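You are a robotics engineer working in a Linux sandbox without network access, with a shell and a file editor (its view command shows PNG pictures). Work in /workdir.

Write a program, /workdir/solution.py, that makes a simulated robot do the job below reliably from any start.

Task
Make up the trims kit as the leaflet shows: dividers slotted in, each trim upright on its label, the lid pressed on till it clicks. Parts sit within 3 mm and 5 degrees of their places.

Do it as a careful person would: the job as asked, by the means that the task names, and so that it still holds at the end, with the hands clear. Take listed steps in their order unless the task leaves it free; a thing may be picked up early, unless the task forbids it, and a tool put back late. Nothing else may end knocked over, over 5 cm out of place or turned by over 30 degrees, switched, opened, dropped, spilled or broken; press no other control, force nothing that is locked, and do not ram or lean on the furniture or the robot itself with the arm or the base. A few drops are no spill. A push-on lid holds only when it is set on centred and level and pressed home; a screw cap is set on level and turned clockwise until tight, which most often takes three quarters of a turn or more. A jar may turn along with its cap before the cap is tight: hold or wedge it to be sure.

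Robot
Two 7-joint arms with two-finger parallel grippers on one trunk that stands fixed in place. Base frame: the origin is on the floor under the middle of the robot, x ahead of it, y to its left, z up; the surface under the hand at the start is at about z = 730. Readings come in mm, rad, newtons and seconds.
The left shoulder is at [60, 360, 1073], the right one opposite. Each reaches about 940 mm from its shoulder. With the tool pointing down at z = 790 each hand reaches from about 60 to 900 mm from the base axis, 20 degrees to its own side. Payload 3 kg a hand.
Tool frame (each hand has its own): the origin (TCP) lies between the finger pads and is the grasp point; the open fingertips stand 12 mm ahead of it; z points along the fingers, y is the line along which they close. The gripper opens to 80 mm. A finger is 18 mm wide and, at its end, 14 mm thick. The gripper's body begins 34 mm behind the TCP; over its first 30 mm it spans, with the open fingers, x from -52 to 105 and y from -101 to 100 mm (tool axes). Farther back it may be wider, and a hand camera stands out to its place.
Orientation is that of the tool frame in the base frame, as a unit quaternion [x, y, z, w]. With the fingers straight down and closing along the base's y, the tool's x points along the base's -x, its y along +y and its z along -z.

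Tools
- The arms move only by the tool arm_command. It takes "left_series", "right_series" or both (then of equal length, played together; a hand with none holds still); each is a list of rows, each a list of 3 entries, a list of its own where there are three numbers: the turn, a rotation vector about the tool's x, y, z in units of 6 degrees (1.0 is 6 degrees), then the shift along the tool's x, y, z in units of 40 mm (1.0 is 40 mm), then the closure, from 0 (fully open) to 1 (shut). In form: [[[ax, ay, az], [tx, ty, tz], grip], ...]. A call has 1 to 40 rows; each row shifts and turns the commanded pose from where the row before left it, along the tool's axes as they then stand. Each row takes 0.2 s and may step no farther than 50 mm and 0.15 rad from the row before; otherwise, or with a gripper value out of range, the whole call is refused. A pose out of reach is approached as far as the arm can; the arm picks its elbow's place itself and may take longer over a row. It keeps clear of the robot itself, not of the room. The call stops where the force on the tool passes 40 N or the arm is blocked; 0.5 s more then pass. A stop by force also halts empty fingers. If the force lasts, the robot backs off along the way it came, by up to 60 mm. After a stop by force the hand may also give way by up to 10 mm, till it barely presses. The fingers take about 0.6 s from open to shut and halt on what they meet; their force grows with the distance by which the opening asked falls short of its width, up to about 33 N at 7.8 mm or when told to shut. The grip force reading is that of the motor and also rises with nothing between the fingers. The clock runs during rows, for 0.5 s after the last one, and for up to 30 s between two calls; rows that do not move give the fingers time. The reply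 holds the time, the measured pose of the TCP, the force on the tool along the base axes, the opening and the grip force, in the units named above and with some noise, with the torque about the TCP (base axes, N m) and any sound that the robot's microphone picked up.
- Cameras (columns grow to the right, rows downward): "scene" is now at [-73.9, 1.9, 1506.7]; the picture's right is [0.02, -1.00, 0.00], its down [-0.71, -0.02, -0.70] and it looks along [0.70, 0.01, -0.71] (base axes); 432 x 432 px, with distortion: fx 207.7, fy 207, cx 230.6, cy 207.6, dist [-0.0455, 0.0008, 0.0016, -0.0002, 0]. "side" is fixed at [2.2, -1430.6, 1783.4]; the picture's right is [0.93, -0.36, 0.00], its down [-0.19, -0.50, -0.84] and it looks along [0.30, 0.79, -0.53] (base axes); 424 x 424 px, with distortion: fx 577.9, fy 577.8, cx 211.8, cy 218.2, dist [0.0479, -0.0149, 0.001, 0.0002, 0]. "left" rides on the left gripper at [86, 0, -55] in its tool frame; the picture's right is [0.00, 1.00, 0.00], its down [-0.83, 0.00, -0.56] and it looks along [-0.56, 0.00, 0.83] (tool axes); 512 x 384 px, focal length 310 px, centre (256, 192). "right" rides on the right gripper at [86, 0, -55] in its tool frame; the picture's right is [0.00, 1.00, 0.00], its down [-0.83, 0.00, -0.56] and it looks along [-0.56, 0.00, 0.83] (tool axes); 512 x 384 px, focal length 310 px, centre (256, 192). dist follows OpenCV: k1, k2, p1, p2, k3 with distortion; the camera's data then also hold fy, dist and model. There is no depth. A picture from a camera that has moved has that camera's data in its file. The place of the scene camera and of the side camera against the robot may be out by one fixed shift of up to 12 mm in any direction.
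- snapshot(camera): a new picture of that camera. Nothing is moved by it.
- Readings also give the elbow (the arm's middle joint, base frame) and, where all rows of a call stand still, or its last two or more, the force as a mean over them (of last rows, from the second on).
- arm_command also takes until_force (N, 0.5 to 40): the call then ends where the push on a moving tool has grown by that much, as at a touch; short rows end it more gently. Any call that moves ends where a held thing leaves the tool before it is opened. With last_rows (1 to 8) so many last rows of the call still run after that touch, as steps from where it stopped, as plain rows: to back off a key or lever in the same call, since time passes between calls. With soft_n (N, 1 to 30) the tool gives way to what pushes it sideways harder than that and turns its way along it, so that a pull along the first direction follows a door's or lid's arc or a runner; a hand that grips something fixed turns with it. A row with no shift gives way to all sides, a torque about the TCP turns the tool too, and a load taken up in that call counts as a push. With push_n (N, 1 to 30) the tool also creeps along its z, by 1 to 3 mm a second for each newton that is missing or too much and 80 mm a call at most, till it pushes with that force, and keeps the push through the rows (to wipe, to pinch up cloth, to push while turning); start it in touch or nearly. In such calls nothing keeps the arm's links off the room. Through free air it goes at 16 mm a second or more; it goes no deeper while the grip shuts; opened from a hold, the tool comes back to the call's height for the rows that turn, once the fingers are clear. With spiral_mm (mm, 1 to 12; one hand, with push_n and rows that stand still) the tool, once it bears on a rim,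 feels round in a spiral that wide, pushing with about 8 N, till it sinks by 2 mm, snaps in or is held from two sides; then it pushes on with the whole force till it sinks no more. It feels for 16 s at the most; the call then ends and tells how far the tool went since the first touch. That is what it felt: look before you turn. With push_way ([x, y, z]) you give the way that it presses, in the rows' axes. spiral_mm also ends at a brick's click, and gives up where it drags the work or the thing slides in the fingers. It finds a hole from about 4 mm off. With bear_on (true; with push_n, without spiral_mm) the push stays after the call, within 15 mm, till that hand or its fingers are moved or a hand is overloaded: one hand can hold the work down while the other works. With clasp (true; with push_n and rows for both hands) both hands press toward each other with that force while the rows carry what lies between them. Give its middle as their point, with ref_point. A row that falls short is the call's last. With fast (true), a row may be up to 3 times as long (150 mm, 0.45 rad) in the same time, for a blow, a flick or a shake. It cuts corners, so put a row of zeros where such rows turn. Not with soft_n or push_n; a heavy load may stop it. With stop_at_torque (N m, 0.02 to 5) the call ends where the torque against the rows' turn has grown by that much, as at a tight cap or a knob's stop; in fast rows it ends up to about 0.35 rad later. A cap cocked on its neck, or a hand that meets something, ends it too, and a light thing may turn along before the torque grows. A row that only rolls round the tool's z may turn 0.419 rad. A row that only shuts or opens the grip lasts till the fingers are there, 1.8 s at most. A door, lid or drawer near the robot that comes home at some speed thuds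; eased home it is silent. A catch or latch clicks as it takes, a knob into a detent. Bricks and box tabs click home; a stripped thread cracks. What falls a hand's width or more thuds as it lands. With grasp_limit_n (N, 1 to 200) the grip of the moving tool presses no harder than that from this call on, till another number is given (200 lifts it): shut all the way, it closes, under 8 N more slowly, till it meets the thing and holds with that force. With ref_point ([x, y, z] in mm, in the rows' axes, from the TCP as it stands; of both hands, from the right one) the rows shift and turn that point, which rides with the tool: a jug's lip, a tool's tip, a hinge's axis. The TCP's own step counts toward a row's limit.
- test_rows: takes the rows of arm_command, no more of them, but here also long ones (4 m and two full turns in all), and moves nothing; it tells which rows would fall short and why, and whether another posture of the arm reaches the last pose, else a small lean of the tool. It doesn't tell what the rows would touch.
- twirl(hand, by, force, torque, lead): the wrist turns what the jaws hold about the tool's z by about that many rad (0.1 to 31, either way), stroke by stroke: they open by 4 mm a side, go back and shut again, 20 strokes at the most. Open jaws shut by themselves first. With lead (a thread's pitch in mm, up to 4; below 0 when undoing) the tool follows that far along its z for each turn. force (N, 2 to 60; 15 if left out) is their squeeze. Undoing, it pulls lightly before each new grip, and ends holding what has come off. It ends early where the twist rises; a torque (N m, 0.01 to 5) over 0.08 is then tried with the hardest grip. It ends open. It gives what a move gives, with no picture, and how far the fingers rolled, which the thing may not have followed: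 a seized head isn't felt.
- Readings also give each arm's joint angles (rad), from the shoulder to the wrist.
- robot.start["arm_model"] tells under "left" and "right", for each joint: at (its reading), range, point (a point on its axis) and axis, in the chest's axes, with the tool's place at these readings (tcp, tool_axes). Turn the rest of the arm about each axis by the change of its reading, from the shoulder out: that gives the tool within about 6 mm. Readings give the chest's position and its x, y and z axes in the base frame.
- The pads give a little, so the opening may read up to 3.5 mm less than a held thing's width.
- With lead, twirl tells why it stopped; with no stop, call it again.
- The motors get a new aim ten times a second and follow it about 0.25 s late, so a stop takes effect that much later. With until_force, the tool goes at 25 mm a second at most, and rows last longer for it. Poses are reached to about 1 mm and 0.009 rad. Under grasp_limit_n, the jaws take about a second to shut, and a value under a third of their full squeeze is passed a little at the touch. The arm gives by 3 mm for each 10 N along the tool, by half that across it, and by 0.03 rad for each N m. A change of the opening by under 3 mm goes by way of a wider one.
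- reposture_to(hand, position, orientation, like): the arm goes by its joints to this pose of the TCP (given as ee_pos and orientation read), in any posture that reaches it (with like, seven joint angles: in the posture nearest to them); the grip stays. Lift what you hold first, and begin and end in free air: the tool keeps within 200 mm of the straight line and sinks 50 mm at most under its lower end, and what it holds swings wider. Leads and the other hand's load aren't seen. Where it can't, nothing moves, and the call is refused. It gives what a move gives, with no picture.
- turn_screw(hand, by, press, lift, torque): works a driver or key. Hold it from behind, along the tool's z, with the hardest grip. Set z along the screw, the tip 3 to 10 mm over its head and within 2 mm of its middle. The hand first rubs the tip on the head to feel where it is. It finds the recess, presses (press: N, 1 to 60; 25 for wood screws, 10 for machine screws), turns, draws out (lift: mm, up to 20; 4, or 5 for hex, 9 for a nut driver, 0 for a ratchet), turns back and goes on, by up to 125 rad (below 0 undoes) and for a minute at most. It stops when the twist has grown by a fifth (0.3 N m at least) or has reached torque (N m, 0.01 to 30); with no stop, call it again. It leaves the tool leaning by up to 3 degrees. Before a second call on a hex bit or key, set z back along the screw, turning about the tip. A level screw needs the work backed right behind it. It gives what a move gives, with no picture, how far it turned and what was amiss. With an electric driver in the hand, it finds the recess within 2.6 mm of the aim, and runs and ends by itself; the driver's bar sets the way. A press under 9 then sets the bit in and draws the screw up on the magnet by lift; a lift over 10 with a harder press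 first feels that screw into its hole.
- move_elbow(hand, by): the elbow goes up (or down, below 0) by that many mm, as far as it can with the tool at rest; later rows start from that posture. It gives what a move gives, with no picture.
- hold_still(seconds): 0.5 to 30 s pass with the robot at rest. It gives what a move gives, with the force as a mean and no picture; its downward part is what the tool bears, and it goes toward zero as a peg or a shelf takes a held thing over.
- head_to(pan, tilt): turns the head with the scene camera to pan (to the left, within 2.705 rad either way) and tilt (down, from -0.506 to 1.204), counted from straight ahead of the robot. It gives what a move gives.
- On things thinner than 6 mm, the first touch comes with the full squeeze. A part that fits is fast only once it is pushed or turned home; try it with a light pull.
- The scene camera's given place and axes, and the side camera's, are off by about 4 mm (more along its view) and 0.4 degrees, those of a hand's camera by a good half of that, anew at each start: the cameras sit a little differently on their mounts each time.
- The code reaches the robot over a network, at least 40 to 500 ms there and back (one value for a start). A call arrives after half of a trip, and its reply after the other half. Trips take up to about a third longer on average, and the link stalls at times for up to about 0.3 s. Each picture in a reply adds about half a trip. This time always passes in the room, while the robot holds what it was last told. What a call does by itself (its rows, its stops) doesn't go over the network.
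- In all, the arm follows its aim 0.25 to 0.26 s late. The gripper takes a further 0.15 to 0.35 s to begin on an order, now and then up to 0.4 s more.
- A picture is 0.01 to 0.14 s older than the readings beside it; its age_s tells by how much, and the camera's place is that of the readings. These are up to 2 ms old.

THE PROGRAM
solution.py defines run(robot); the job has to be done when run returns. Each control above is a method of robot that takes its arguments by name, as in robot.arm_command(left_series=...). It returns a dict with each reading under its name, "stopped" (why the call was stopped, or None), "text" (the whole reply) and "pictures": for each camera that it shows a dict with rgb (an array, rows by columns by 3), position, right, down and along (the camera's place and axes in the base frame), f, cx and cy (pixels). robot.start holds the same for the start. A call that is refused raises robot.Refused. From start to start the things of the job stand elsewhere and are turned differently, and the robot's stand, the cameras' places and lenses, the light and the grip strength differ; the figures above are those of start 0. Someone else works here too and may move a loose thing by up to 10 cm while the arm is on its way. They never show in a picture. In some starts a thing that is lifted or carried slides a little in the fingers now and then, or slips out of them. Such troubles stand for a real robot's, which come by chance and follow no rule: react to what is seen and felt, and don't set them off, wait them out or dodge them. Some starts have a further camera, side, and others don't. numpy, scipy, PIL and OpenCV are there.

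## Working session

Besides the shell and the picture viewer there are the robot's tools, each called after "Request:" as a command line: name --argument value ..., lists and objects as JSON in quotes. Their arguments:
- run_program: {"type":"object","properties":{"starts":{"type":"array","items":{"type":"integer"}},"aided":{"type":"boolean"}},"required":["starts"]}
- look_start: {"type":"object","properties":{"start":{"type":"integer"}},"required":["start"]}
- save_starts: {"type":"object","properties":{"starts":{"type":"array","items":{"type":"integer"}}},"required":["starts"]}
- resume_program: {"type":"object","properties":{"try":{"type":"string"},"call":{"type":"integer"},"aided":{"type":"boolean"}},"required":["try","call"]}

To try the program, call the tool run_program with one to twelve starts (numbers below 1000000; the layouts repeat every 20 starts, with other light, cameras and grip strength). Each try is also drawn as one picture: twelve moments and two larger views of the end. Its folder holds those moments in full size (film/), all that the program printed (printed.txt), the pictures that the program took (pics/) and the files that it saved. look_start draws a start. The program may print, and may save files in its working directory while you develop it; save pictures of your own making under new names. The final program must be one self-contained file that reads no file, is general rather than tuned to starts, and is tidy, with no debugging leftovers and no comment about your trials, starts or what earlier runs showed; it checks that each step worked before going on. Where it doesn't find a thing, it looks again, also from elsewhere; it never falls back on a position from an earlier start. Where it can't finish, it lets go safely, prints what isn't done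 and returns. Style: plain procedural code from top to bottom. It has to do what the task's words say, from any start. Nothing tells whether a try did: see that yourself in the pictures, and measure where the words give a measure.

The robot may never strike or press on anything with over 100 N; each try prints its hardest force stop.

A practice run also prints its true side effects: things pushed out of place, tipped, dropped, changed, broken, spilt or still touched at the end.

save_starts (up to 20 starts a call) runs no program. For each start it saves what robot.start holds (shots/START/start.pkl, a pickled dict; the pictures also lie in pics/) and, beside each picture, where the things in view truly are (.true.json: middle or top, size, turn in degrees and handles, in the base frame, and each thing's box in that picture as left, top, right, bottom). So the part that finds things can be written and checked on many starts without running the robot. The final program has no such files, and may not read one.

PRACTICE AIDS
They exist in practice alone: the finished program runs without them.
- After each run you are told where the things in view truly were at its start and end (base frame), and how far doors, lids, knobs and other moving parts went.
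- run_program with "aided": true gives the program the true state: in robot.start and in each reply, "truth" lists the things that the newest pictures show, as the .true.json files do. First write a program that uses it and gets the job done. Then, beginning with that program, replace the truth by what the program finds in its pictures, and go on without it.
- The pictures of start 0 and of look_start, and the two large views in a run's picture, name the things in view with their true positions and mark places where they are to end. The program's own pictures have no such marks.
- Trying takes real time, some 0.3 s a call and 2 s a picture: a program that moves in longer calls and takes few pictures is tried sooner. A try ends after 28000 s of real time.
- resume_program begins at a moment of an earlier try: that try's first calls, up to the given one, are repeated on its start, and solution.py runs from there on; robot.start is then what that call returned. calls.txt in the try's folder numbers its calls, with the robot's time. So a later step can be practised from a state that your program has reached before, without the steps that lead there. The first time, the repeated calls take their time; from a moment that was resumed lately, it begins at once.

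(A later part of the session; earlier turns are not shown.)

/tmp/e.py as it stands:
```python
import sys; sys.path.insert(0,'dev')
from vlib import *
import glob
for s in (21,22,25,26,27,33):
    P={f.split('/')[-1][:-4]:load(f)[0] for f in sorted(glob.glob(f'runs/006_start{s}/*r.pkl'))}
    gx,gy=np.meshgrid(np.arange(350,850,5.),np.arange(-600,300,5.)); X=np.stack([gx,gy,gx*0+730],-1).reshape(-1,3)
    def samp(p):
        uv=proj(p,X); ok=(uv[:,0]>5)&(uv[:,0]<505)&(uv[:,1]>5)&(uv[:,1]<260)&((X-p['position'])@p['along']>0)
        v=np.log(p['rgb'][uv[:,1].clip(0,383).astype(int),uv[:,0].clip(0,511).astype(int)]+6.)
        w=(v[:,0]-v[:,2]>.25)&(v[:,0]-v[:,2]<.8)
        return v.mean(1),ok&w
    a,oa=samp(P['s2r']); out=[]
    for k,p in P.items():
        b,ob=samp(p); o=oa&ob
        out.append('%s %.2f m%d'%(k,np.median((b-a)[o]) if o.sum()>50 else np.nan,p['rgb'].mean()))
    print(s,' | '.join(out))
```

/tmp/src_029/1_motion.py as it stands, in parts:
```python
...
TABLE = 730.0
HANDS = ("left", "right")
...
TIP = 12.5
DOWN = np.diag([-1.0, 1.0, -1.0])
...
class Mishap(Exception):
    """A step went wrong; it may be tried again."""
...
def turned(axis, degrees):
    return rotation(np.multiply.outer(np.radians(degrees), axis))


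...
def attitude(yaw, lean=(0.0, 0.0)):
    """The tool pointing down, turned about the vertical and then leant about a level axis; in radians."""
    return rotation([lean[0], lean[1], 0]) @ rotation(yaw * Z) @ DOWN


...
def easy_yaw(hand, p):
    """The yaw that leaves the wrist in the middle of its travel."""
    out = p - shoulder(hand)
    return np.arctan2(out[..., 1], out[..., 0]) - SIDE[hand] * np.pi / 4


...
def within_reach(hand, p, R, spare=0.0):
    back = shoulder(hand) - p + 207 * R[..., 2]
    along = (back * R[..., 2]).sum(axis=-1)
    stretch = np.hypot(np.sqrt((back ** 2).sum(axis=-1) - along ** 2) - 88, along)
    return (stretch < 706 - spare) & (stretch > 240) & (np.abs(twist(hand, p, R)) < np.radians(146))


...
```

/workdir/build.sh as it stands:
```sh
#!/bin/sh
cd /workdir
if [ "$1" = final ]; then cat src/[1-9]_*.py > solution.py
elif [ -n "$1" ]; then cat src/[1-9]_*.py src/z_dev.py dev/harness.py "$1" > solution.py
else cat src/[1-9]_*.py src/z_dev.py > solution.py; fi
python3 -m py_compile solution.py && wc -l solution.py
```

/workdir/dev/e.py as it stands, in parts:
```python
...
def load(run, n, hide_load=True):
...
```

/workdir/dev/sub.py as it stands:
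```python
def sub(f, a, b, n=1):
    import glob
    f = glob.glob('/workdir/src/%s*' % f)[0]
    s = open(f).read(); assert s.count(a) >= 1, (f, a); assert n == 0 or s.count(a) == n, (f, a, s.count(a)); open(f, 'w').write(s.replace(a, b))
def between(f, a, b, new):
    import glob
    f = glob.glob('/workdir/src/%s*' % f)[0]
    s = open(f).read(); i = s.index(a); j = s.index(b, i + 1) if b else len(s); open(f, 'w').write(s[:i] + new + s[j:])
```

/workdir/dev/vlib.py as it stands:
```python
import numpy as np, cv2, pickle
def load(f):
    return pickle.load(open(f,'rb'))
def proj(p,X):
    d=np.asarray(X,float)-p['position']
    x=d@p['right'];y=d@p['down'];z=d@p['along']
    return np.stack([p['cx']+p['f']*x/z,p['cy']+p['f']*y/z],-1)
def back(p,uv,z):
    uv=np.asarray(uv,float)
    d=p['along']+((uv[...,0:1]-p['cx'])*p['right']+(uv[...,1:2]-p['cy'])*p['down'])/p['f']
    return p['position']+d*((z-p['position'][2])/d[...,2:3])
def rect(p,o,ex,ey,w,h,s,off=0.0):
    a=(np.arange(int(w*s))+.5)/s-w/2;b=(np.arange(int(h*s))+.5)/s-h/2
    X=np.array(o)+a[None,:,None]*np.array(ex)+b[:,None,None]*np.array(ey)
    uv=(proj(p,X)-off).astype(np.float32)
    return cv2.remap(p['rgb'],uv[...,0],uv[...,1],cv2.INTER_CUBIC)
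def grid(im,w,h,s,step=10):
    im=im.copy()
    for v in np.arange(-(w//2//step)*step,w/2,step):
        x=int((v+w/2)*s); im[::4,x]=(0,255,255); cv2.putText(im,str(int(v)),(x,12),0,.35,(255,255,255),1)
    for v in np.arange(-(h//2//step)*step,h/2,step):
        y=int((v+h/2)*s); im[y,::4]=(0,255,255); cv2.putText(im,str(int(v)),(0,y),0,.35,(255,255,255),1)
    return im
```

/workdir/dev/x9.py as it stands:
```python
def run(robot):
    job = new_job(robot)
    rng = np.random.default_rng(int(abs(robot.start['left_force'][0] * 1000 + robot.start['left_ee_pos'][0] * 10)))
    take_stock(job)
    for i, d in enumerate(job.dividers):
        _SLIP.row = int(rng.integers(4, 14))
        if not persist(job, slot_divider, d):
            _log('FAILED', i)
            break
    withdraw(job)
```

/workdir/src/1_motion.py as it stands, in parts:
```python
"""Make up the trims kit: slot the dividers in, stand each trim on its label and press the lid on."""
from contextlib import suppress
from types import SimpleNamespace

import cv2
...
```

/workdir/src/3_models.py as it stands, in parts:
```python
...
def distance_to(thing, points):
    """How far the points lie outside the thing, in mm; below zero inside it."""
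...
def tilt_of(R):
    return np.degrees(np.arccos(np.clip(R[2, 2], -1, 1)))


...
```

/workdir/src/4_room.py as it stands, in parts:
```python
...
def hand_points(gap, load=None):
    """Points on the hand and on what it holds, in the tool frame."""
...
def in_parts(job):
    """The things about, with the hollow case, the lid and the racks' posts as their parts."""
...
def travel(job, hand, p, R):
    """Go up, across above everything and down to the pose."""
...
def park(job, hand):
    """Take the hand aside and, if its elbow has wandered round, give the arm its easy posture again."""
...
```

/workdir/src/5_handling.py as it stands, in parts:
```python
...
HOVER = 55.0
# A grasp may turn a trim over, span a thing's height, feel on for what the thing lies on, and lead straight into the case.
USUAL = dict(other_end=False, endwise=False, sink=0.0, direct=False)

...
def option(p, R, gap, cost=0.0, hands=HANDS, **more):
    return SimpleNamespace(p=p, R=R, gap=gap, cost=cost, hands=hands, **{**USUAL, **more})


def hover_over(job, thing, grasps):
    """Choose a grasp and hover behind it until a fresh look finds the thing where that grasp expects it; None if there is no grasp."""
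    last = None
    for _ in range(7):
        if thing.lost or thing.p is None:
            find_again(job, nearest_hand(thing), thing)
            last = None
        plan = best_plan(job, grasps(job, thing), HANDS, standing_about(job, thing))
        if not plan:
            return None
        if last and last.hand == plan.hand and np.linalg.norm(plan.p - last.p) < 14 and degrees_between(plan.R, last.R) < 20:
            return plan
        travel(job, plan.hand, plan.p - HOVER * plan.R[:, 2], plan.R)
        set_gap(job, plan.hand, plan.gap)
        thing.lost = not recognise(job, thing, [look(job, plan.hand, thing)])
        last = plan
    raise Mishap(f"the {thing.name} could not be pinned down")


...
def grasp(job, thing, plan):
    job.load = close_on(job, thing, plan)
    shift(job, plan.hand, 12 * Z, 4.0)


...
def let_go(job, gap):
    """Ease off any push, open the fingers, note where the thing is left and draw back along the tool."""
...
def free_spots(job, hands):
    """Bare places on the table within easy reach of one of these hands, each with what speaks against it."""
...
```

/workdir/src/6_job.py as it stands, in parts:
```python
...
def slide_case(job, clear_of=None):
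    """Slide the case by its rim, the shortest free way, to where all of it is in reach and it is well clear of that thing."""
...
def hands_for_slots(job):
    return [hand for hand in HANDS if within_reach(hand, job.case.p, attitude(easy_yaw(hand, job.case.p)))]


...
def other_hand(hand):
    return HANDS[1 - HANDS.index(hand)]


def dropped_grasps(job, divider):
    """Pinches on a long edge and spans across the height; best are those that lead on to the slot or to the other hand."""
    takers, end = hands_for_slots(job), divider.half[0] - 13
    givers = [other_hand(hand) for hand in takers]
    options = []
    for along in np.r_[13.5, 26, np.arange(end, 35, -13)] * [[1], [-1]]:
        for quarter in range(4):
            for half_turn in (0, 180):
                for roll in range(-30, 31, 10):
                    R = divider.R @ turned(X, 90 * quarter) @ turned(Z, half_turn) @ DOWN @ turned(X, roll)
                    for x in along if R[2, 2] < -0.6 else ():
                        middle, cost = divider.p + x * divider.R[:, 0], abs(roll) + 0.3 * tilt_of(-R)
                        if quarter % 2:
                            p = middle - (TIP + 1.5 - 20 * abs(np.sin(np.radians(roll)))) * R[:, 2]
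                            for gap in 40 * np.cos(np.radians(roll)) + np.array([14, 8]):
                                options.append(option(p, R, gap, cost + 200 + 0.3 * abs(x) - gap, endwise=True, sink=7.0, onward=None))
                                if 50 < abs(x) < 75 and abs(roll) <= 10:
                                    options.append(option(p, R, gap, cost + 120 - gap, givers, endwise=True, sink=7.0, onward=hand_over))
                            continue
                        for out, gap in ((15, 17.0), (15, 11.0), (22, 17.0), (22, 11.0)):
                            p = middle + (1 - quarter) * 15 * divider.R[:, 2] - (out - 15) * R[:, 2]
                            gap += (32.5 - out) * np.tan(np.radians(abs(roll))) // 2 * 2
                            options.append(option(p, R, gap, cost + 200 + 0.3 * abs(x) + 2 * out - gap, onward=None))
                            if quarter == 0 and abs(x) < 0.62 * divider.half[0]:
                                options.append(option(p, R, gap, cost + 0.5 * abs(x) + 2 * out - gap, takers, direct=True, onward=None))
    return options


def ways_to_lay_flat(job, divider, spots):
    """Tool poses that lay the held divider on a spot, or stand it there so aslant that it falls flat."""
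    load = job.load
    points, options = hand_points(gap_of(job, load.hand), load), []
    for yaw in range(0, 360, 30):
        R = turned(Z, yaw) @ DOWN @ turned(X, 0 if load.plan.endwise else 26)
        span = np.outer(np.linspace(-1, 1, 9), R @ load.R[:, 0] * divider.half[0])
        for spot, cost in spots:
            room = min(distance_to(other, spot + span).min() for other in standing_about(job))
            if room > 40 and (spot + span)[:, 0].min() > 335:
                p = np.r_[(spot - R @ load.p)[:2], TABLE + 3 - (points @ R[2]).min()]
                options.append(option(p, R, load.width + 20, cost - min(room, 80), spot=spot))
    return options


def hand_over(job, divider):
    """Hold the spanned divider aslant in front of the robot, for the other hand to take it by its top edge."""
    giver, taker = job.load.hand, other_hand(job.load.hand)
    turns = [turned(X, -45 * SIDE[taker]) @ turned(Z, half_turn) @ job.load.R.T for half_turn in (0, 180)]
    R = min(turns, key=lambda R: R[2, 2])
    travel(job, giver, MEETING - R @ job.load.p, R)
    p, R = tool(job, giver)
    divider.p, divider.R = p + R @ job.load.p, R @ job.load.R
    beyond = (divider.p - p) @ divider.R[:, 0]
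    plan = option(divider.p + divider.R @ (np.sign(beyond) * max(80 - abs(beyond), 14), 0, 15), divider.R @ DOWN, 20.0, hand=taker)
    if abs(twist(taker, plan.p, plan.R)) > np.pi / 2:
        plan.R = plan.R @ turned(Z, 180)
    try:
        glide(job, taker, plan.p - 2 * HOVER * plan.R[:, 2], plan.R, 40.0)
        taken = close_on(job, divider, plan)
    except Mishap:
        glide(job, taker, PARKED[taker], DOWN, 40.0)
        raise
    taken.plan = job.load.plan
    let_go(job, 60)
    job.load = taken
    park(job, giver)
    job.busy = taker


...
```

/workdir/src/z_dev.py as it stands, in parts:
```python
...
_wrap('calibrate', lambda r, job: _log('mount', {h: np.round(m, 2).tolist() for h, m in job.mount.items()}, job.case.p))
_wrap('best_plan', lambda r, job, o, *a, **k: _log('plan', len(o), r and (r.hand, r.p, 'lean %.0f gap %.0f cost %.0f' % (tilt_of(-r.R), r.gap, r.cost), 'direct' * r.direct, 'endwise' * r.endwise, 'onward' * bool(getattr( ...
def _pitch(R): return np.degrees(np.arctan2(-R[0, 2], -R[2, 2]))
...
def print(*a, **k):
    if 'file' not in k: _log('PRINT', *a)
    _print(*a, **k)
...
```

```bash
cd /workdir && python3 dev/e.py 031_start0 30 31 32
```

```text
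(no output)
```

View /workdir/v/m1.png

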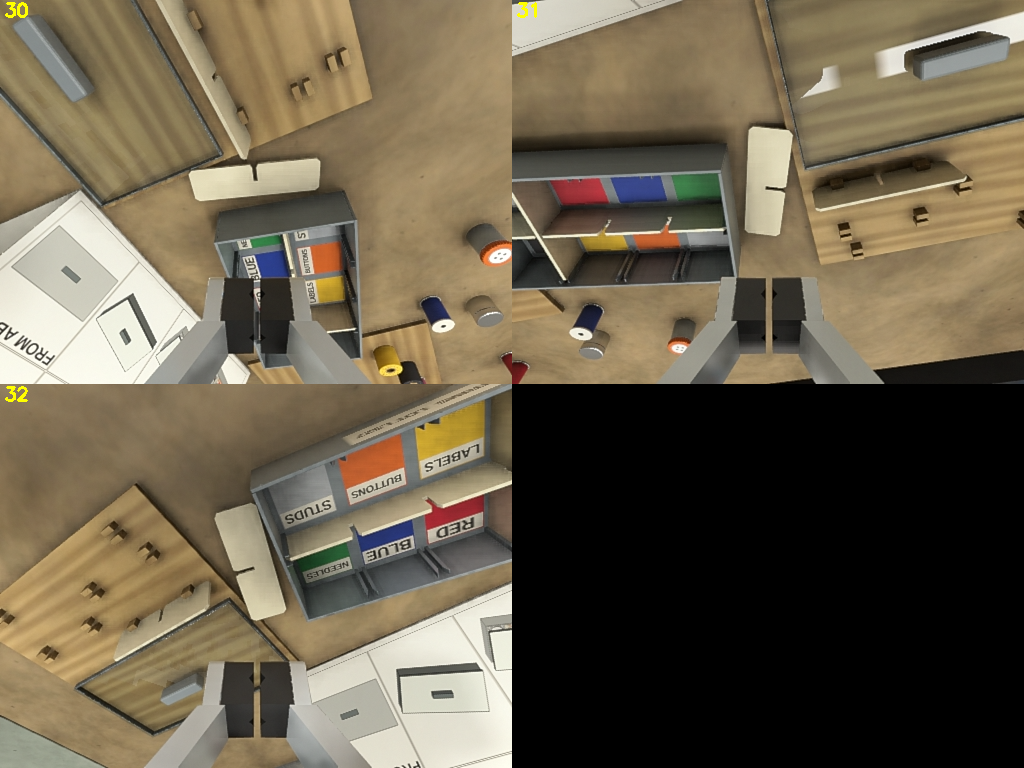

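```bash
cd /workdir && cat > dev/d1.py <<'EOF'
import sys; sys.path.insert(0,'/workdir/dev')
from e import *
import e
job, v = load('031_start0', 33)
d = [t for t in job.dividers if not t.home][0]
print(d.p, d.R, job.case.p)
d.lost = True
opts = dropped_grasps(job, d)
obs = in_parts(job)
print(len(opts))
rows=[]
for o in opts:
    pts = hand_points(o.gap)
    world = o.p + pts @ o.R.T
    r = [(round(float(distance_to(t, world).min()),1), getattr(t,'name',str(t.half)), pts[distance_to(t, world).argmin()].round().tolist()) for t in obs] + [(round(world[:,2].min()-TABLE,1),'table', [])]
    reach = [h for h in HANDS if h in o.hands and within_reach(h,o.p,o.R) and within_reach(h,o.p-HOVER*o.R[:,2],o.R)]
    rows.append((min(r)[0], sorted(r)[:2], o.p.round(), round(o.gap), round(o.cost), reach, o.endwise, round(tilt_of(-o.R))))
for r in sorted(rows,key=lambda r:-r[0])[:14]: print(r)
EOF
python3 dev/d1.py
```

```text
[ 665.  -135.8  736.2] [[ 0.9  0.   0.3]
 [-0.3 -0.1  0.9]
 [ 0.  -1.  -0.1]] [679.2  24.2 756. ]
248
(-2.2, [(-2.2, '[ 2.5 69.  26. ]', [-6.0, 37.0, -16.0]), (-1.3, '[121.    2.5  20. ]', [-3.0, 38.0, 1.0])], array([ 640., -128.,  746.]), 47, 172, ['left', 'right'], True, 5)
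(-2.2, [(-2.2, '[ 2.5 69.  26. ]', [6.0, -37.0, -16.0]), (-1.3, '[121.    2.5  20. ]', [3.0, -38.0, 1.0])], array([ 640., -128.,  746.]), 47, 172, ['left', 'right'], True, 5)
(-2.3, [(-2.3, '[ 2.5 69.  26. ]', [-3.0, 31.0, 12.0]), (-1.5, '[125  69   3]', [9.0, 31.0, 12.0])], array([ 615., -120.,  745.]), 47, 180, ['left', 'right'], True, 5)
(-2.3, [(-2.3, '[ 2.5 69.  26. ]', [-3.0, 31.0, 12.0]), (-1.5, '[125  69   3]', [9.0, 31.0, 12.0])], array([ 615., -120.,  745.]), 47, 84, ['left', 'right'], True, 5)
(-2.3, [(-2.3, '[ 2.5 69.  26. ]', [3.0, -31.0, 12.0]), (-1.5, '[125  69   3]', [-9.0, -31.0, 12.0])], array([ 615., -120.,  745.]), 47, 180, ['left', 'right'], True, 5)
(-2.3, [(-2.3, '[ 2.5 69.  26. ]', [3.0, -31.0, 12.0]), (-1.5, '[125  69   3]', [-9.0, -31.0, 12.0])], array([ 615., -120.,  745.]), 47, 84, ['left', 'right'], True, 5)
(-2.4, [(-2.4, '[ 2.5 69.  26. ]', [-12.0, 37.0, -16.0]), (-1.7, '[125.    2.5  26. ]', [-22.0, 101.0, -34.0])], array([ 678., -139.,  751.]), 48, 158, ['left', 'right'], True, 6)
(-2.4, [(-2.4, '[ 2.5 69.  26. ]', [12.0, -37.0, -16.0]), (-1.7, '[125.    2.5  26. ]', [22.0, -101.0, -34.0])], array([ 678., -139.,  751.]), 48, 158, ['left', 'right'], True, 6)
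(-2.4, [(-2.4, '[ 2.5 69.  26. ]', [-10.0, 34.0, -16.0]), (np.float64(-1.4), 'table', [])], array([ 615., -120.,  745.]), 53, 174, ['left', 'right'], True, 5)
(-2.4, [(-2.4, '[ 2.5 69.  26. ]', [-10.0, 34.0, -16.0]), (np.float64(-1.4), 'table', [])], array([ 615., -120.,  745.]), 53, 78, ['left', 'right'], True, 5)
(-2.4, [(-2.4, '[ 2.5 69.  26. ]', [10.0, -34.0, -16.0]), (np.float64(-1.4), 'table', [])], array([ 615., -120.,  745.]), 53, 174, ['left', 'right'], True, 5)
(-2.4, [(-2.4, '[ 2.5 69.  26. ]', [10.0, -34.0, -16.0]), (np.float64(-1.4), 'table', [])], array([ 615., -120.,  745.]), 53, 78, ['left', 'right'], True, 5)
(-2.5, [(-2.5, '[ 2.5 69.  26. ]', [6.0, 40.0, -16.0]), (-2.3, 'board', [-9.0, -34.0, 12.0])], array([ 677., -141.,  747.]), 53, 162, ['right'], True, 5)
(-2.5, [(-2.5, '[ 2.5 69.  26. ]', [9.0, 38.0, 1.0]), (-2.1, 'board', [-9.0, -31.0, 12.0])], array([ 677., -141.,  747.]), 47, 168, ['right'], True, 5)
```

```bash
cd /workdir && cat dev/sub.py && cat > /tmp/ed1.py <<'EOF'
import sys; sys.path.insert(0,'/workdir/dev')
from sub import *
sub('5', '''# A grasp may turn a trim over, span a thing's height, feel on for what the thing lies on, and lead straight into the case.
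USUAL = dict(other_end=False, endwise=False, sink=0.0, direct=False)''',
'''# A grasp may turn a trim over, span a thing's height, feel on for what it lies on, and lead to the case or to the other hand.
USUAL = dict(other_end=False, endwise=False, sink=0.0, direct=False, to_hand_over=False)''')
between('6', 'def dropped_grasps(job, divider):', 'def ways_to_lay_flat', '''def spans_across(divider, middle, R, roll, cost, givers):
    """Grasps of a dropped divider by its two long edges; one near an end leaves room for the other hand to take it."""
    p = middle - (TIP + 3.5 - 20 * abs(np.sin(roll))) * R[:, 2]
    along, options = np.linalg.norm(middle - divider.p), []
    for gap in 40 * np.cos(roll) + np.array([14, 8]):
        options.append(option(p, R, gap, cost + 200 + 0.3 * along - gap, endwise=True, sink=9.0))
        if 50 < along < 75 and abs(roll) < 0.2:
            options.append(option(p, R, gap, cost + 120 - gap, givers, endwise=True, sink=9.0, to_hand_over=True))
    return options


def pinches_on(divider, middle, R, roll, cost, takers):
    """Grasps of a dropped divider by a long edge; one on the top edge, not too near an end, leads straight to the slot."""
    along, side, options = np.linalg.norm(middle - divider.p), -np.sign(R[:, 2] @ divider.R[:, 2]), []
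    for out, gap in product((15, 22), (17.0, 11.0)):
        p = middle + side * 15 * divider.R[:, 2] - (out - 15) * R[:, 2]
        gap += (32.5 - out) * np.tan(abs(roll)) // 2 * 2
        options.append(option(p, R, gap, cost + 200 + 0.3 * along + 2 * out - gap))
        if side > 0 and along < 0.62 * divider.half[0]:
            options.append(option(p, R, gap, cost + 0.5 * along + 2 * out - gap, takers, direct=True))
    return options


def dropped_grasps(job, divider):
    """Grasps from all sides of a divider that lies anyhow."""
    takers, options = hands_for_slots(job), []
    places = np.r_[13.5, 26, np.arange(divider.half[0] - 13, 35, -13)]
    for quarter, half_turn, roll in product(range(4), (0, 180), range(-30, 31, 10)):
        R = divider.R @ turned(X, 90 * quarter) @ turned(Z, half_turn) @ DOWN @ turned(X, roll)
        grasps, hands = (spans_across, [other_hand(hand) for hand in takers]) if quarter % 2 else (pinches_on, takers)
        for x in np.r_[places, -places] if R[2, 2] < -0.6 else ():
            options += grasps(divider, divider.p + x * divider.R[:, 0], R, np.radians(roll), abs(roll) + 0.3 * tilt_of(-R), hands)
    return options


''')
sub('1', 'from contextlib import suppress\n', 'from contextlib import suppress\nfrom itertools import product\n')
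sub('6', '''    taken.plan = job.load.plan
    let_go(job, 60)
    job.load = taken
    park(job, giver)
    job.busy = taker
''', '''    spot, _ = (free_spots(job, [taker]) or [(job.load.plan.p, 0)])[0]
    taken.plan = option(spot + 25 * Z, attitude(easy_yaw(taker, spot)), plan.gap, hand=taker)
    let_go(job, 60)
    job.load = taken
    park(job, giver)
    job.busy = taker
''')
sub('6', '''    if not plan:
        raise Mishap(f"no hand can get at the {divider.name}")
    travel(job, plan.hand, plan.p - HOVER * plan.R[:, 2], plan.R)
    grasp(job, divider, plan)
    if plan.onward:
        plan.onward(job, divider)
''', '''    if not plan and 0 < distance_to(job.case, divider.p) < 130:
        slide_case(job, divider)
        return False
    if not plan:
        raise Mishap(f"no hand can get at the {divider.name}")
    travel(job, plan.hand, plan.p - HOVER * plan.R[:, 2], plan.R)
    grasp(job, divider, plan)
    if plan.to_hand_over:
        hand_over(job, divider)
''')
sub('z', "'onward' * bool(getattr(r, 'onward', 0))", "'onward' * r.to_hand_over")
EOF
python3 /tmp/ed1.py && python3 dev/d1.py | tail -8
```

```text
def sub(f, a, b, n=1):
    import glob
    f = glob.glob('/workdir/src/%s*' % f)[0]
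    s = open(f).read(); assert s.count(a) >= 1, (f, a); assert n == 0 or s.count(a) == n, (f, a, s.count(a)); open(f, 'w').write(s.replace(a, b))
def between(f, a, b, new):
    import glob
    f = glob.glob('/workdir/src/%s*' % f)[0]
    s = open(f).read(); i = s.index(a); j = s.index(b, i + 1) if b else len(s); open(f, 'w').write(s[:i] + new + s[j:])
(-2.3, [(-2.3, '[ 2.5 69.  26. ]', [10.0, -34.0, -16.0]), (np.float64(0.6), 'table', [])], array([ 615., -120.,  747.]), 53, 174, ['left', 'right'], True, 5)
(-2.3, [(-2.3, '[ 2.5 69.  26. ]', [10.0, -34.0, -16.0]), (np.float64(0.6), 'table', [])], array([ 615., -120.,  747.]), 53, 78, ['left', 'right'], True, 5)
(-2.4, [(-2.4, '[ 2.5 69.  26. ]', [-3.0, 34.0, -5.0]), (-0.4, '[121.    2.5  20. ]', [-12.0, 53.0, -16.0])], array([ 627., -124.,  747.]), 53, 170, ['left', 'right'], True, 5)
(-2.4, [(-2.4, '[ 2.5 69.  26. ]', [-12.0, 37.0, -28.0]), (-0.0, '[121.    2.5  20. ]', [-12.0, 50.0, -16.0])], array([ 627., -124.,  747.]), 47, 176, ['left', 'right'], True, 5)
(-2.4, [(-2.4, '[ 2.5 69.  26. ]', [10.0, 34.0, -16.0]), (-1.6, '[125.    2.5  26. ]', [-22.0, 101.0, -34.0])], array([ 678., -139.,  753.]), 54, 152, ['left', 'right'], True, 6)
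(-2.4, [(-2.4, '[ 2.5 69.  26. ]', [-3.0, 38.0, 12.0]), (-1.6, '[125.    2.5  26. ]', [-22.0, 101.0, -34.0])], array([ 678., -139.,  753.]), 48, 158, ['left', 'right'], True, 6)
(-2.4, [(-2.4, '[ 2.5 69.  26. ]', [12.0, 30.0, -16.0]), (-2.4, '[121.    2.5  20. ]', [12.0, 50.0, -16.0])], array([ 652., -130.,  752.]), 48, 158, ['left', 'right'], True, 6)
(-2.4, [(-2.4, '[ 2.5 69.  26. ]', [-9.0, 31.0, 12.0]), (-2.1, '[125  69   3]', [9.0, 38.0, 12.0])], array([ 616., -117.,  750.]), 48, 169, ['left', 'right'], True, 6)
```

```bash
cd /workdir && python3 - <<'EOF'
import sys; sys.path.insert(0,'/workdir/dev')
from sub import *
sub('6', 'if not plan and 0 < distance_to(job.case, divider.p) < 130:', 'if not plan and 8 < distance_to(job.case, divider.p) < 130:')
EOF
sed -i 's/rng.integers(4, 14)/rng.integers(1, 16)/' dev/x9.py && ./build.sh dev/x9.py
```

```text
1862 solution.py
```

Request:
run_program --starts '[1,2,4,5,8,9]' --aided true

```text
start 1: the program ran to its end; ended at 645 s after 330 calls; force stops 0; side effects: none; picture: runs/032_start1/film.png
truly, at the start (base frame, mm): trims case middle [678.0, -40.0, 756.0], turned -90.0 degrees; long divider middle [608.0, -355.0, 758.0], turned -90.0 degrees; short divider middle [641.0, -295.0, 758.0], turned -90.0 degrees; short divider middle [671.0, -415.0, 758.0], turned -90.0 degrees; short divider middle [701.0, -295.0, 758.0], turned -90.0 degrees; small white spool middle [477.0, -11.0, 749.0], turned 143.0 degrees; small red spool middle [900.0, 219.0, 744.0], turned 96.0 degrees; small blue spool middle [455.0, 289.0, 749.0], turned -62.0 degrees; needle tube middle [813.0, -42.0, 749.0], turned 152.0 degrees; elastic roll middle [729.0, 438.0, 745.0], turned -57.0 degrees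; size label roll middle [793.0, 96.0, 745.0], turned 112.0 degrees; orange button pot middle [690.0, 195.0, 756.0], turned 93.0 degrees; press stud tin middle [548.0, -106.0, 744.0], turned 76.0 degrees; trims case lid middle [801.0, -355.0, 752.0], turned -90.0 degrees; small pink spool middle [609.0, 284.0, 757.0], turned -87.0 degrees; trims kit parts board middle [733.0, -355.0, 740.0], turned -90.0 degrees
truly, at the end (base frame, mm): trims case middle [674.0, -43.0, 756.0], turned -90.0 degrees; long divider middle [674.0, -43.0, 756.0], turned 90.0 degrees; short divider middle [673.0, 18.0, 756.0], turned 0.0 degrees; short divider middle [674.0, -43.0, 756.0], turned 0.0 degrees; short divider middle [675.0, -107.0, 775.0], turned -176.0 degrees; small white spool middle [477.0, -11.0, 749.0], turned 143.0 degrees; small red spool middle [900.0, 219.0, 744.0], turned 96.0 degrees; small blue spool middle [455.0, 289.0, 749.0], turned -62.0 degrees; needle tube middle [813.0, -42.0, 749.0], turned 152.0 degrees; elastic roll middle [729.0, 438.0, 745.0], turned -57.0 degrees; size label roll middle [793.0, 96.0, 745.0], turned 112.0 degrees; orange button pot middle [690.0, 195.0, 756.0], turned 93.0 degrees; press stud tin middle [548.0, -106.0, 744.0], turned 76.0 degrees; trims case lid middle [801.0, -355.0, 752.0], turned -90.0 degrees; small pink spool middle [609.0, 284.0, 757.0], turned -87.0 degrees; purple button pot middle [681.0, 355.0, 756.0], turned -87.0 degrees
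the long divider slipped out of the fingers; trying again
the short divider slipped out of the fingers; trying again
the short divider slipped out of the fingers; trying again
the short divider slipped out of the fingers; trying again
the fingers did not close on the short divider; trying again
the fingers did not close on the short divider; trying again
the fingers did not close on the short divider; trying again
the fingers did not close on the short divider; trying again
the fingers did not close on the short divider; trying again

start 2: the program ran to its end; ended at 347 s after 176 calls; force stops 0; side effects: none; picture: runs/032_start2/film.png
truly, at the start (base frame, mm): trims case middle [693.0, -205.0, 756.0], turned 22.0 degrees; long divider middle [608.0, -505.0, 758.0], turned -90.0 degrees; short divider middle [641.0, -445.0, 758.0], turned -90.0 degrees; short divider middle [671.0, -565.0, 758.0], turned -90.0 degrees; short divider middle [701.0, -445.0, 758.0], turned -90.0 degrees; small white spool middle [824.0, 95.0, 757.0], turned -92.0 degrees; small red spool middle [568.0, -51.0, 749.0], turned 7.0 degrees; small blue spool middle [866.0, 171.0, 757.0], turned -63.0 degrees; needle tube middle [557.0, 31.0, 741.0], turned -91.0 degrees; elastic roll middle [472.0, 51.0, 745.0], turned 22.0 degrees; size label roll middle [782.0, -4.0, 753.0], turned -179.0 degrees; orange button pot middle [760.0, 190.0, 756.0], turned 170.0 degrees; press stud tin middle [508.0, -115.0, 744.0], turned 104.0 degrees; trims case lid middle [879.0, -567.0, 752.0], turned -6.0 degrees; small pink spool middle [628.0, 159.0, 757.0], turned -90.0 degrees; trims kit parts board middle [733.0, 125.0, 734.0], turned -90.0 degrees
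truly, at the end (base frame, mm): trims case middle [672.0, -175.0, 756.0], turned 22.0 degrees; long divider middle [690.0, -313.0, 731.0], turned -161.0 degrees; short divider middle [640.0, -450.0, 758.0], turned -90.0 degrees; short divider middle [671.0, -565.0, 758.0], turned -90.0 degrees; short divider middle [701.0, -445.0, 758.0], turned -90.0 degrees; small white spool middle [824.0, 95.0, 757.0], turned -92.0 degrees; small red spool middle [568.0, -51.0, 749.0], turned 7.0 degrees; small blue spool middle [866.0, 171.0, 757.0], turned -63.0 degrees; needle tube middle [557.0, 31.0, 741.0], turned -91.0 degrees; elastic roll middle [472.0, 51.0, 745.0], turned 22.0 degrees; size label roll middle [782.0, -4.0, 753.0], turned -179.0 degrees; orange button pot middle [760.0, 190.0, 756.0], turned 170.0 degrees; press stud tin middle [508.0, -115.0, 744.0], turned 104.0 degrees; trims case lid middle [879.0, -567.0, 752.0], turned -6.0 degrees; trims kit parts board middle [733.0, -505.0, 740.0], turned -90.0 degrees
the long divider slipped out of the fingers; trying again
the fingers did not close on the long divider; trying again
the fingers did not close on the long divider; trying again
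the fingers did not close on the long divider; trying again
the fingers did not close on the long divider; trying again
the fingers did not close on the long divider; trying again

start 4: the program ran to its end; ended at 619 s after 288 calls; force stops 0; side effects: none; picture: runs/032_start4/film.png
truly, at the start (base frame, mm): trims case middle [481.0, -253.0, 756.0], turned 4.0 degrees; long divider middle [558.0, -505.0, 758.0], turned -90.0 degrees; short divider middle [591.0, -445.0, 758.0], turned -90.0 degrees; short divider middle [621.0, -565.0, 758.0], turned -90.0 degrees; short divider middle [651.0, -445.0, 758.0], turned -90.0 degrees; small white spool middle [746.0, 14.0, 757.0], turned -90.0 degrees; small red spool middle [788.0, 18.0, 757.0], turned -179.0 degrees; small blue spool middle [725.0, 188.0, 757.0], turned -105.0 degrees; needle tube middle [653.0, 46.0, 757.0], turned -11.0 degrees; elastic roll middle [493.0, -108.0, 745.0], turned 132.0 degrees; size label roll middle [464.0, 33.0, 745.0], turned -121.0 degrees; orange button pot middle [481.0, 165.0, 748.0], turned 110.0 degrees; press stud tin middle [507.0, 300.0, 744.0], turned 132.0 degrees; trims case lid middle [751.0, -505.0, 752.0], turned -90.0 degrees; small pink spool middle [578.0, 159.0, 757.0], turned -90.0 degrees; trims kit parts board middle [683.0, -505.0, 740.0], turned -90.0 degrees
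truly, at the end (base frame, mm): trims case middle [479.0, -215.0, 756.0], turned 3.0 degrees; long divider middle [479.0, -215.0, 756.0], turned -177.0 degrees; short divider middle [418.0, -219.0, 756.0], turned -87.0 degrees; short divider middle [479.0, -215.0, 756.0], turned 94.0 degrees; short divider middle [541.0, -211.0, 756.0], turned 93.0 degrees; small white spool middle [746.0, 14.0, 757.0], turned -90.0 degrees; small red spool middle [788.0, 18.0, 757.0], turned -179.0 degrees; small blue spool middle [725.0, 188.0, 757.0], turned -105.0 degrees; needle tube middle [653.0, 46.0, 757.0], turned -11.0 degrees; elastic roll middle [493.0, -108.0, 745.0], turned 132.0 degrees; size label roll middle [464.0, 33.0, 745.0], turned -121.0 degrees; orange button pot middle [481.0, 165.0, 748.0], turned 110.0 degrees; press stud tin middle [507.0, 300.0, 744.0], turned 132.0 degrees; trims case lid middle [750.0, -504.0, 752.0], turned -90.0 degrees; trims kit parts board middle [683.0, -504.0, 740.0], turned -90.0 degrees; purple button pot middle [653.0, 227.0, 756.0], turned -90.0 degrees
the long divider slipped out of the fingers; trying again
the short divider slipped out of the fingers; trying again
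the fingers did not close on the short divider; trying again
the short divider slipped out of the fingers; trying again
the short divider slipped out of the fingers; trying again

start 5: the program ran to its end; ended at 382 s after 198 calls; force stops 0; side effects: none; picture: runs/032_start5/film.png
truly, at the start (base frame, mm): trims case middle [727.0, -210.0, 756.0], turned -90.0 degrees; long divider middle [658.0, -505.0, 758.0], turned -90.0 degrees; short divider middle [691.0, -445.0, 758.0], turned -90.0 degrees; short divider middle [721.0, -565.0, 758.0], turned -90.0 degrees; short divider middle [751.0, -445.0, 758.0], turned -90.0 degrees; small white spool middle [869.0, -146.0, 749.0], turned -54.0 degrees; small red spool middle [491.0, 48.0, 749.0], turned 89.0 degrees; small blue spool middle [800.0, 106.0, 757.0], turned -8.0 degrees; needle tube middle [615.0, -217.0, 749.0], turned 122.0 degrees; elastic roll middle [850.0, -210.0, 745.0], turned -42.0 degrees; size label roll middle [587.0, 185.0, 745.0], turned 82.0 degrees; orange button pot middle [661.0, -24.0, 752.0], turned -26.0 degrees; press stud tin middle [675.0, 334.0, 744.0], turned -87.0 degrees; trims case lid middle [851.0, -505.0, 752.0], turned -90.0 degrees; small pink spool middle [678.0, 159.0, 757.0], turned -90.0 degrees
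truly, at the end (base frame, mm): trims case middle [727.0, -210.0, 756.0], turned -90.0 degrees; long divider middle [743.0, -276.0, 769.0], turned -89.0 degrees; short divider middle [703.0, -284.0, 773.0], turned -100.0 degrees; short divider middle [721.0, -565.0, 758.0], turned -90.0 degrees; short divider middle [751.0, -445.0, 758.0], turned -90.0 degrees; small white spool middle [869.0, -146.0, 749.0], turned -54.0 degrees; small red spool middle [491.0, 48.0, 749.0], turned 89.0 degrees; small blue spool middle [800.0, 106.0, 757.0], turned -8.0 degrees; needle tube middle [615.0, -217.0, 749.0], turned 122.0 degrees; elastic roll middle [850.0, -210.0, 745.0], turned -42.0 degrees; size label roll middle [587.0, 185.0, 745.0], turned 82.0 degrees; orange button pot middle [661.0, -24.0, 752.0], turned -26.0 degrees; press stud tin middle [675.0, 334.0, 744.0], turned -87.0 degrees; trims case lid middle [851.0, -505.0, 752.0], turned -90.0 degrees; trims kit parts board middle [783.0, -505.0, 740.0], turned -90.0 degrees
emulated slip failed; trying again
the short divider slipped out of the fingers; trying again
the fingers did not close on the short divider; trying again
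the fingers met something on the way to the short divider; trying again
the fingers met something on the way to the short divider; trying again
the fingers did not close on the short divider; trying again
the fingers met something on the way to the short divider; trying again

start 8: the program ran to its end; ended at 554 s after 231 calls; force stops 0; side effects: none; picture: runs/032_start8/film.png
truly, at the start (base frame, mm): trims case middle [638.0, -134.0, 756.0], turned -94.0 degrees; long divider middle [558.0, -455.0, 758.0], turned -90.0 degrees; short divider middle [591.0, -395.0, 758.0], turned -90.0 degrees; short divider middle [621.0, -515.0, 758.0], turned -90.0 degrees; short divider middle [651.0, -395.0, 758.0], turned -90.0 degrees; small white spool middle [450.0, -36.0, 749.0], turned -66.0 degrees; small red spool middle [548.0, 128.0, 757.0], turned 157.0 degrees; small blue spool middle [749.0, 116.0, 757.0], turned -76.0 degrees; needle tube middle [737.0, 355.0, 749.0], turned -150.0 degrees; elastic roll middle [428.0, 327.0, 745.0], turned 52.0 degrees; size label roll middle [785.0, -196.0, 745.0], turned -34.0 degrees; orange button pot middle [771.0, 178.0, 756.0], turned 65.0 degrees; press stud tin middle [479.0, -127.0, 744.0], turned -55.0 degrees; trims case lid middle [751.0, -455.0, 752.0], turned -90.0 degrees; small pink spool middle [562.0, 206.0, 757.0], turned -90.0 degrees; purple button pot middle [637.0, 273.0, 756.0], turned -90.0 degrees
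truly, at the end (base frame, mm): trims case middle [633.0, -133.0, 756.0], turned -92.0 degrees; long divider middle [633.0, -133.0, 756.0], turned -92.0 degrees; short divider middle [635.0, -72.0, 756.0], turned -2.0 degrees; short divider middle [642.0, -288.0, 731.0], turned -10.0 degrees; short divider middle [651.0, -395.0, 758.0], turned -90.0 degrees; small white spool middle [450.0, -36.0, 749.0], turned -66.0 degrees; small red spool middle [548.0, 128.0, 757.0], turned 157.0 degrees; small blue spool middle [749.0, 116.0, 757.0], turned -76.0 degrees; needle tube middle [737.0, 355.0, 749.0], turned -150.0 degrees; elastic roll middle [428.0, 327.0, 745.0], turned 52.0 degrees; size label roll middle [785.0, -196.0, 745.0], turned -34.0 degrees; orange button pot middle [771.0, 178.0, 756.0], turned 65.0 degrees; press stud tin middle [479.0, -127.0, 744.0], turned -55.0 degrees; trims case lid middle [751.0, -455.0, 752.0], turned -90.0 degrees; trims kit parts board middle [683.0, -455.0, 740.0], turned -90.0 degrees; purple button pot middle [637.0, 273.0, 756.0], turned -90.0 degrees
the long divider slipped out of the fingers; trying again
the short divider slipped out of the fingers; trying again
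the short divider caught on the case; trying again
the short divider slipped out of the fingers; trying again
there is no free way to slide the case; trying again
there is no free way to slide the case; trying again
there is no free way to slide the case; trying again
there is no free way to slide the case; trying again
there is no free way to slide the case; trying again

start 9: the program ran to its end; ended at 466 s after 250 calls; force stops 0; side effects: none; picture: runs/032_start9/film.png
truly, at the start (base frame, mm): trims case middle [604.0, 42.0, 756.0], turned 166.0 degrees; long divider middle [608.0, -255.0, 758.0], turned -90.0 degrees; short divider middle [641.0, -195.0, 758.0], turned -90.0 degrees; short divider middle [671.0, -315.0, 758.0], turned -90.0 degrees; short divider middle [701.0, -195.0, 758.0], turned -90.0 degrees; small white spool middle [519.0, 183.0, 749.0], turned -47.0 degrees; small red spool middle [734.0, 176.0, 749.0], turned 164.0 degrees; small blue spool middle [771.0, 247.0, 757.0], turned -146.0 degrees; needle tube middle [828.0, 333.0, 757.0], turned -12.0 degrees; elastic roll middle [674.0, 431.0, 753.0], turned -179.0 degrees; size label roll middle [792.0, 467.0, 753.0], turned 64.0 degrees; orange button pot middle [488.0, 557.0, 748.0], turned 85.0 degrees; press stud tin middle [591.0, 209.0, 744.0], turned -54.0 degrees; trims case lid middle [855.0, -305.0, 750.0], turned 83.0 degrees; small pink spool middle [628.0, 409.0, 757.0], turned -90.0 degrees; purple button pot middle [703.0, 477.0, 756.0], turned -90.0 degrees
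truly, at the end (base frame, mm): trims case middle [600.0, 38.0, 756.0], turned 166.0 degrees; long divider middle [600.0, 38.0, 756.0], turned 166.0 degrees; short divider middle [659.0, 24.0, 756.0], turned -104.0 degrees; short divider middle [600.0, 39.0, 756.0], turned -104.0 degrees; short divider middle [541.0, 54.0, 756.0], turned -104.0 degrees; small white spool middle [519.0, 183.0, 749.0], turned -47.0 degrees; small red spool middle [734.0, 176.0, 749.0], turned 164.0 degrees; small blue spool middle [771.0, 247.0, 757.0], turned -146.0 degrees; needle tube middle [828.0, 333.0, 757.0], turned -12.0 degrees; elastic roll middle [674.0, 431.0, 753.0], turned -179.0 degrees; size label roll middle [792.0, 467.0, 753.0], turned 64.0 degrees; orange button pot middle [488.0, 557.0, 748.0], turned 85.0 degrees; press stud tin middle [591.0, 209.0, 744.0], turned -54.0 degrees; trims case lid middle [855.0, -305.0, 750.0], turned 83.0 degrees; small pink spool middle [628.0, 409.0, 757.0], turned -90.0 degrees; blue jersey middle [492.0, -740.0, 752.0]
the long divider slipped out of the fingers; trying again
the long divider slipped out of the fingers; trying again
the short divider slipped out of the fingers; trying again
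the short divider slipped out of the fingers; trying again
the short divider slipped out of the fingers; trying again
```

```bash
cd /workdir && cat > dev/dl.sh <<'EOF'
#!/bin/sh
awk -v t=${2:-60} -v u=${3:-9999} '$1>=t && $1<=u' /workdir/runs/$1/log.txt | grep -E "EMUL|dropped|plan|PRINT|held|SLIDE|HAND_O|SET_D|stop |PUT_B|RESULT|let go|FEEL" | cut -c1-190
EOF
chmod +x dev/dl.sh; echo S1; dev/dl.sh 032_start1 395 520; echo S2;  dev/dl.sh 032_start2 60 220; echo S5; dev/dl.sh 032_start5 60 260
```

```text
S1
  431    dropped [38, 39, 40] 900 (array([ 707.1, -369.5,  805.6]), 'e0.64 t0.57 s0.81 tilt 36', 'ERR [  32.1 -262.5   30.6] tilt 3 yaw -176.0')
  475    dropped [50, 51, 52] 120 (array([ 732.7, -371. ,  735.5]), 'e0.48 t0.71 s1.89 tilt 22', 'ERR [  57.7 -264.   -39.5] tilt 3 yaw -176.0')
  475    dropped [50, 51, 52] 200 (array([ 588.9, -318.4,  761.4]), 'e0.59 t0.62 s1.61 tilt 178', 'ERR [ -86.1 -211.4  -13.6] tilt 3 yaw -176.0')
  475    plan 448 ('right', array([ 589.3, -304.7,  776.2]), 'lean 2 gap 17 cost 218', '', '', '')
  502  PRINT the fingers did not close on the short divider; trying again
  516    dropped [53, 54, 55] 120 (array([ 580.9, -349.5,  759.6]), 'e0.59 t0.55 s1.71 tilt 159', 'ERR [ -94.1 -242.5  -15.4] tilt 3 yaw -176.0')
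  516    plan 512 ('right', array([ 575.7, -336. ,  773.6]), 'lean 21 gap 17 cost 223', '', '', '')
S2
   60   plan 4 ('right', array([ 607.8, -504.7,  773. ]), 'lean 0 gap 11 cost 7', '', '', '')
   96   plan 4 ('right', array([ 607.8, -505. ,  773. ]), 'lean 0 gap 11 cost 7', '', '', '')
  106   held long divider  2.7 [-0.  -0.  15.7] pitch 0.3
  113   EMULATED SLIP row 9 of 16 [ 677.9 -248.7  834.1]
  114  PRINT the long divider slipped out of the fingers; trying again
  128    dropped [20, 21, 22] 120 (array([ 690.8, -333.2,  737. ]), 'e1.16 t0.67 s1.85 tilt 95', 'ERR [-0.2 -0.2  0. ] tilt 94 yaw -158.0')
  128    plan 496 ('right', array([ 715.7, -324.6,  748.8]), 'lean 6 gap 47 cost 172', '', 'endwise', '')
  146    stop right [715.5, -325.3, 746.3] [0.1, 0.4, 0.2] gap 47.3
  157  PRINT the fingers did not close on the long divider; trying again
  171    dropped [23, 24, 25] 120 (array([ 690.5, -323.7,  736.3]), 'e1.11 t0.65 s1.87 tilt 94', 'ERR [-0.5 -0.7  0.3] tilt 94 yaw -160.0')
  171    plan 496 None
  171    SLIDE_CASE long divider cpu 60 wall 321
  171     plan 24 ('right', array([ 689.6, -279.2,  789. ]), 'lean 0 gap 18 cost 9', '', '', '')
  182     plan 24 ('right', array([ 689.9, -278.8,  789. ]), 'lean 0 gap 18 cost 9', '', '', '')
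  207    dropped [28, 29, 30] 120 (array([ 690.9, -323.2,  736.5]), 'e1.03 t0.68 s1.80 tilt 94', 'ERR [-0.1 -0.2  0.5] tilt 94 yaw -160.0')
  207    plan 496 ('right', array([ 704.3, -319.8,  748.7]), 'lean 6 gap 53 cost 162', '', 'endwise', '')
S5
   92   plan 4 ('right', array([ 658. , -505.1,  773. ]), 'lean 0 gap 11 cost 7', '', '', '')
  101   held long divider  2.2 [ 0.1 -0.  14.5] pitch -0.2
  107   EMULATED SLIP row 11 of 20 [ 704.  -307.5  836.4]
  107  PRINT emulated slip failed; trying again
  116   stop right [726.6, -211.4, 793.5] [-0.2, -0.1, 0.7] gap 2.4
  118   FEEL_FOR_SEAT cpu 52 wall 278
  135   let go [ 721.5 -212.   793. ] gap 2.4 -> 12.0 [1.0, 1.1, 6.3]
  145   stop right [727.2, -288.1, 827.0] [0.1, 0.2, 0.5] gap 0.0
  146   stop right [731.0, -288.1, 826.2] [0.2, -0.1, 4.1] gap 0.0
  162   stop right [726.8, -288.2, 826.9] [0.0, 0.4, 1.0] gap 0.0
  164   stop right [730.6, -288.2, 826.2] [-0.6, 0.8, 5.2] gap 0.0
  179   stop right [726.0, -288.7, 827.0] [-0.2, 1.4, 2.6] gap 0.0
  181   stop right [730.2, -288.4, 825.8] [0.1, 1.3, 3.5] gap 0.0
  192   plan 4 ('right', array([ 691.7, -458.9,  773. ]), 'lean 0 gap 17 cost 1', '', '', '')
  197   plan 4 ('right', array([ 691. , -458.8,  773. ]), 'lean 0 gap 17 cost 1', '', '', '')
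  206   held short divider  2.2 [-13.4  -0.   15.6] pitch -0.2
  212   EMULATED SLIP row 7 of 18 [ 704.8 -282.6  835.5]
  214  PRINT the short divider slipped out of the fingers; trying again
  226    dropped [25, 26, 27] 120 (array([ 701.5, -285.1,  773.5]), 'e1.01 t0.60 s1.99 tilt 95', 'ERR [-0.5 -0.1  0.5] tilt 96 yaw -101.0')
  226    plan 248 ('right', array([ 691.6, -330.8,  801.3]), 'lean 15 gap 54 cost 166', '', 'endwise', '')
  245    stop right [691.8, -330.5, 799.1] [-0.3, -0.1, 1.2] gap 53.7
  251  PRINT the fingers did not close on the short divider; trying again
```

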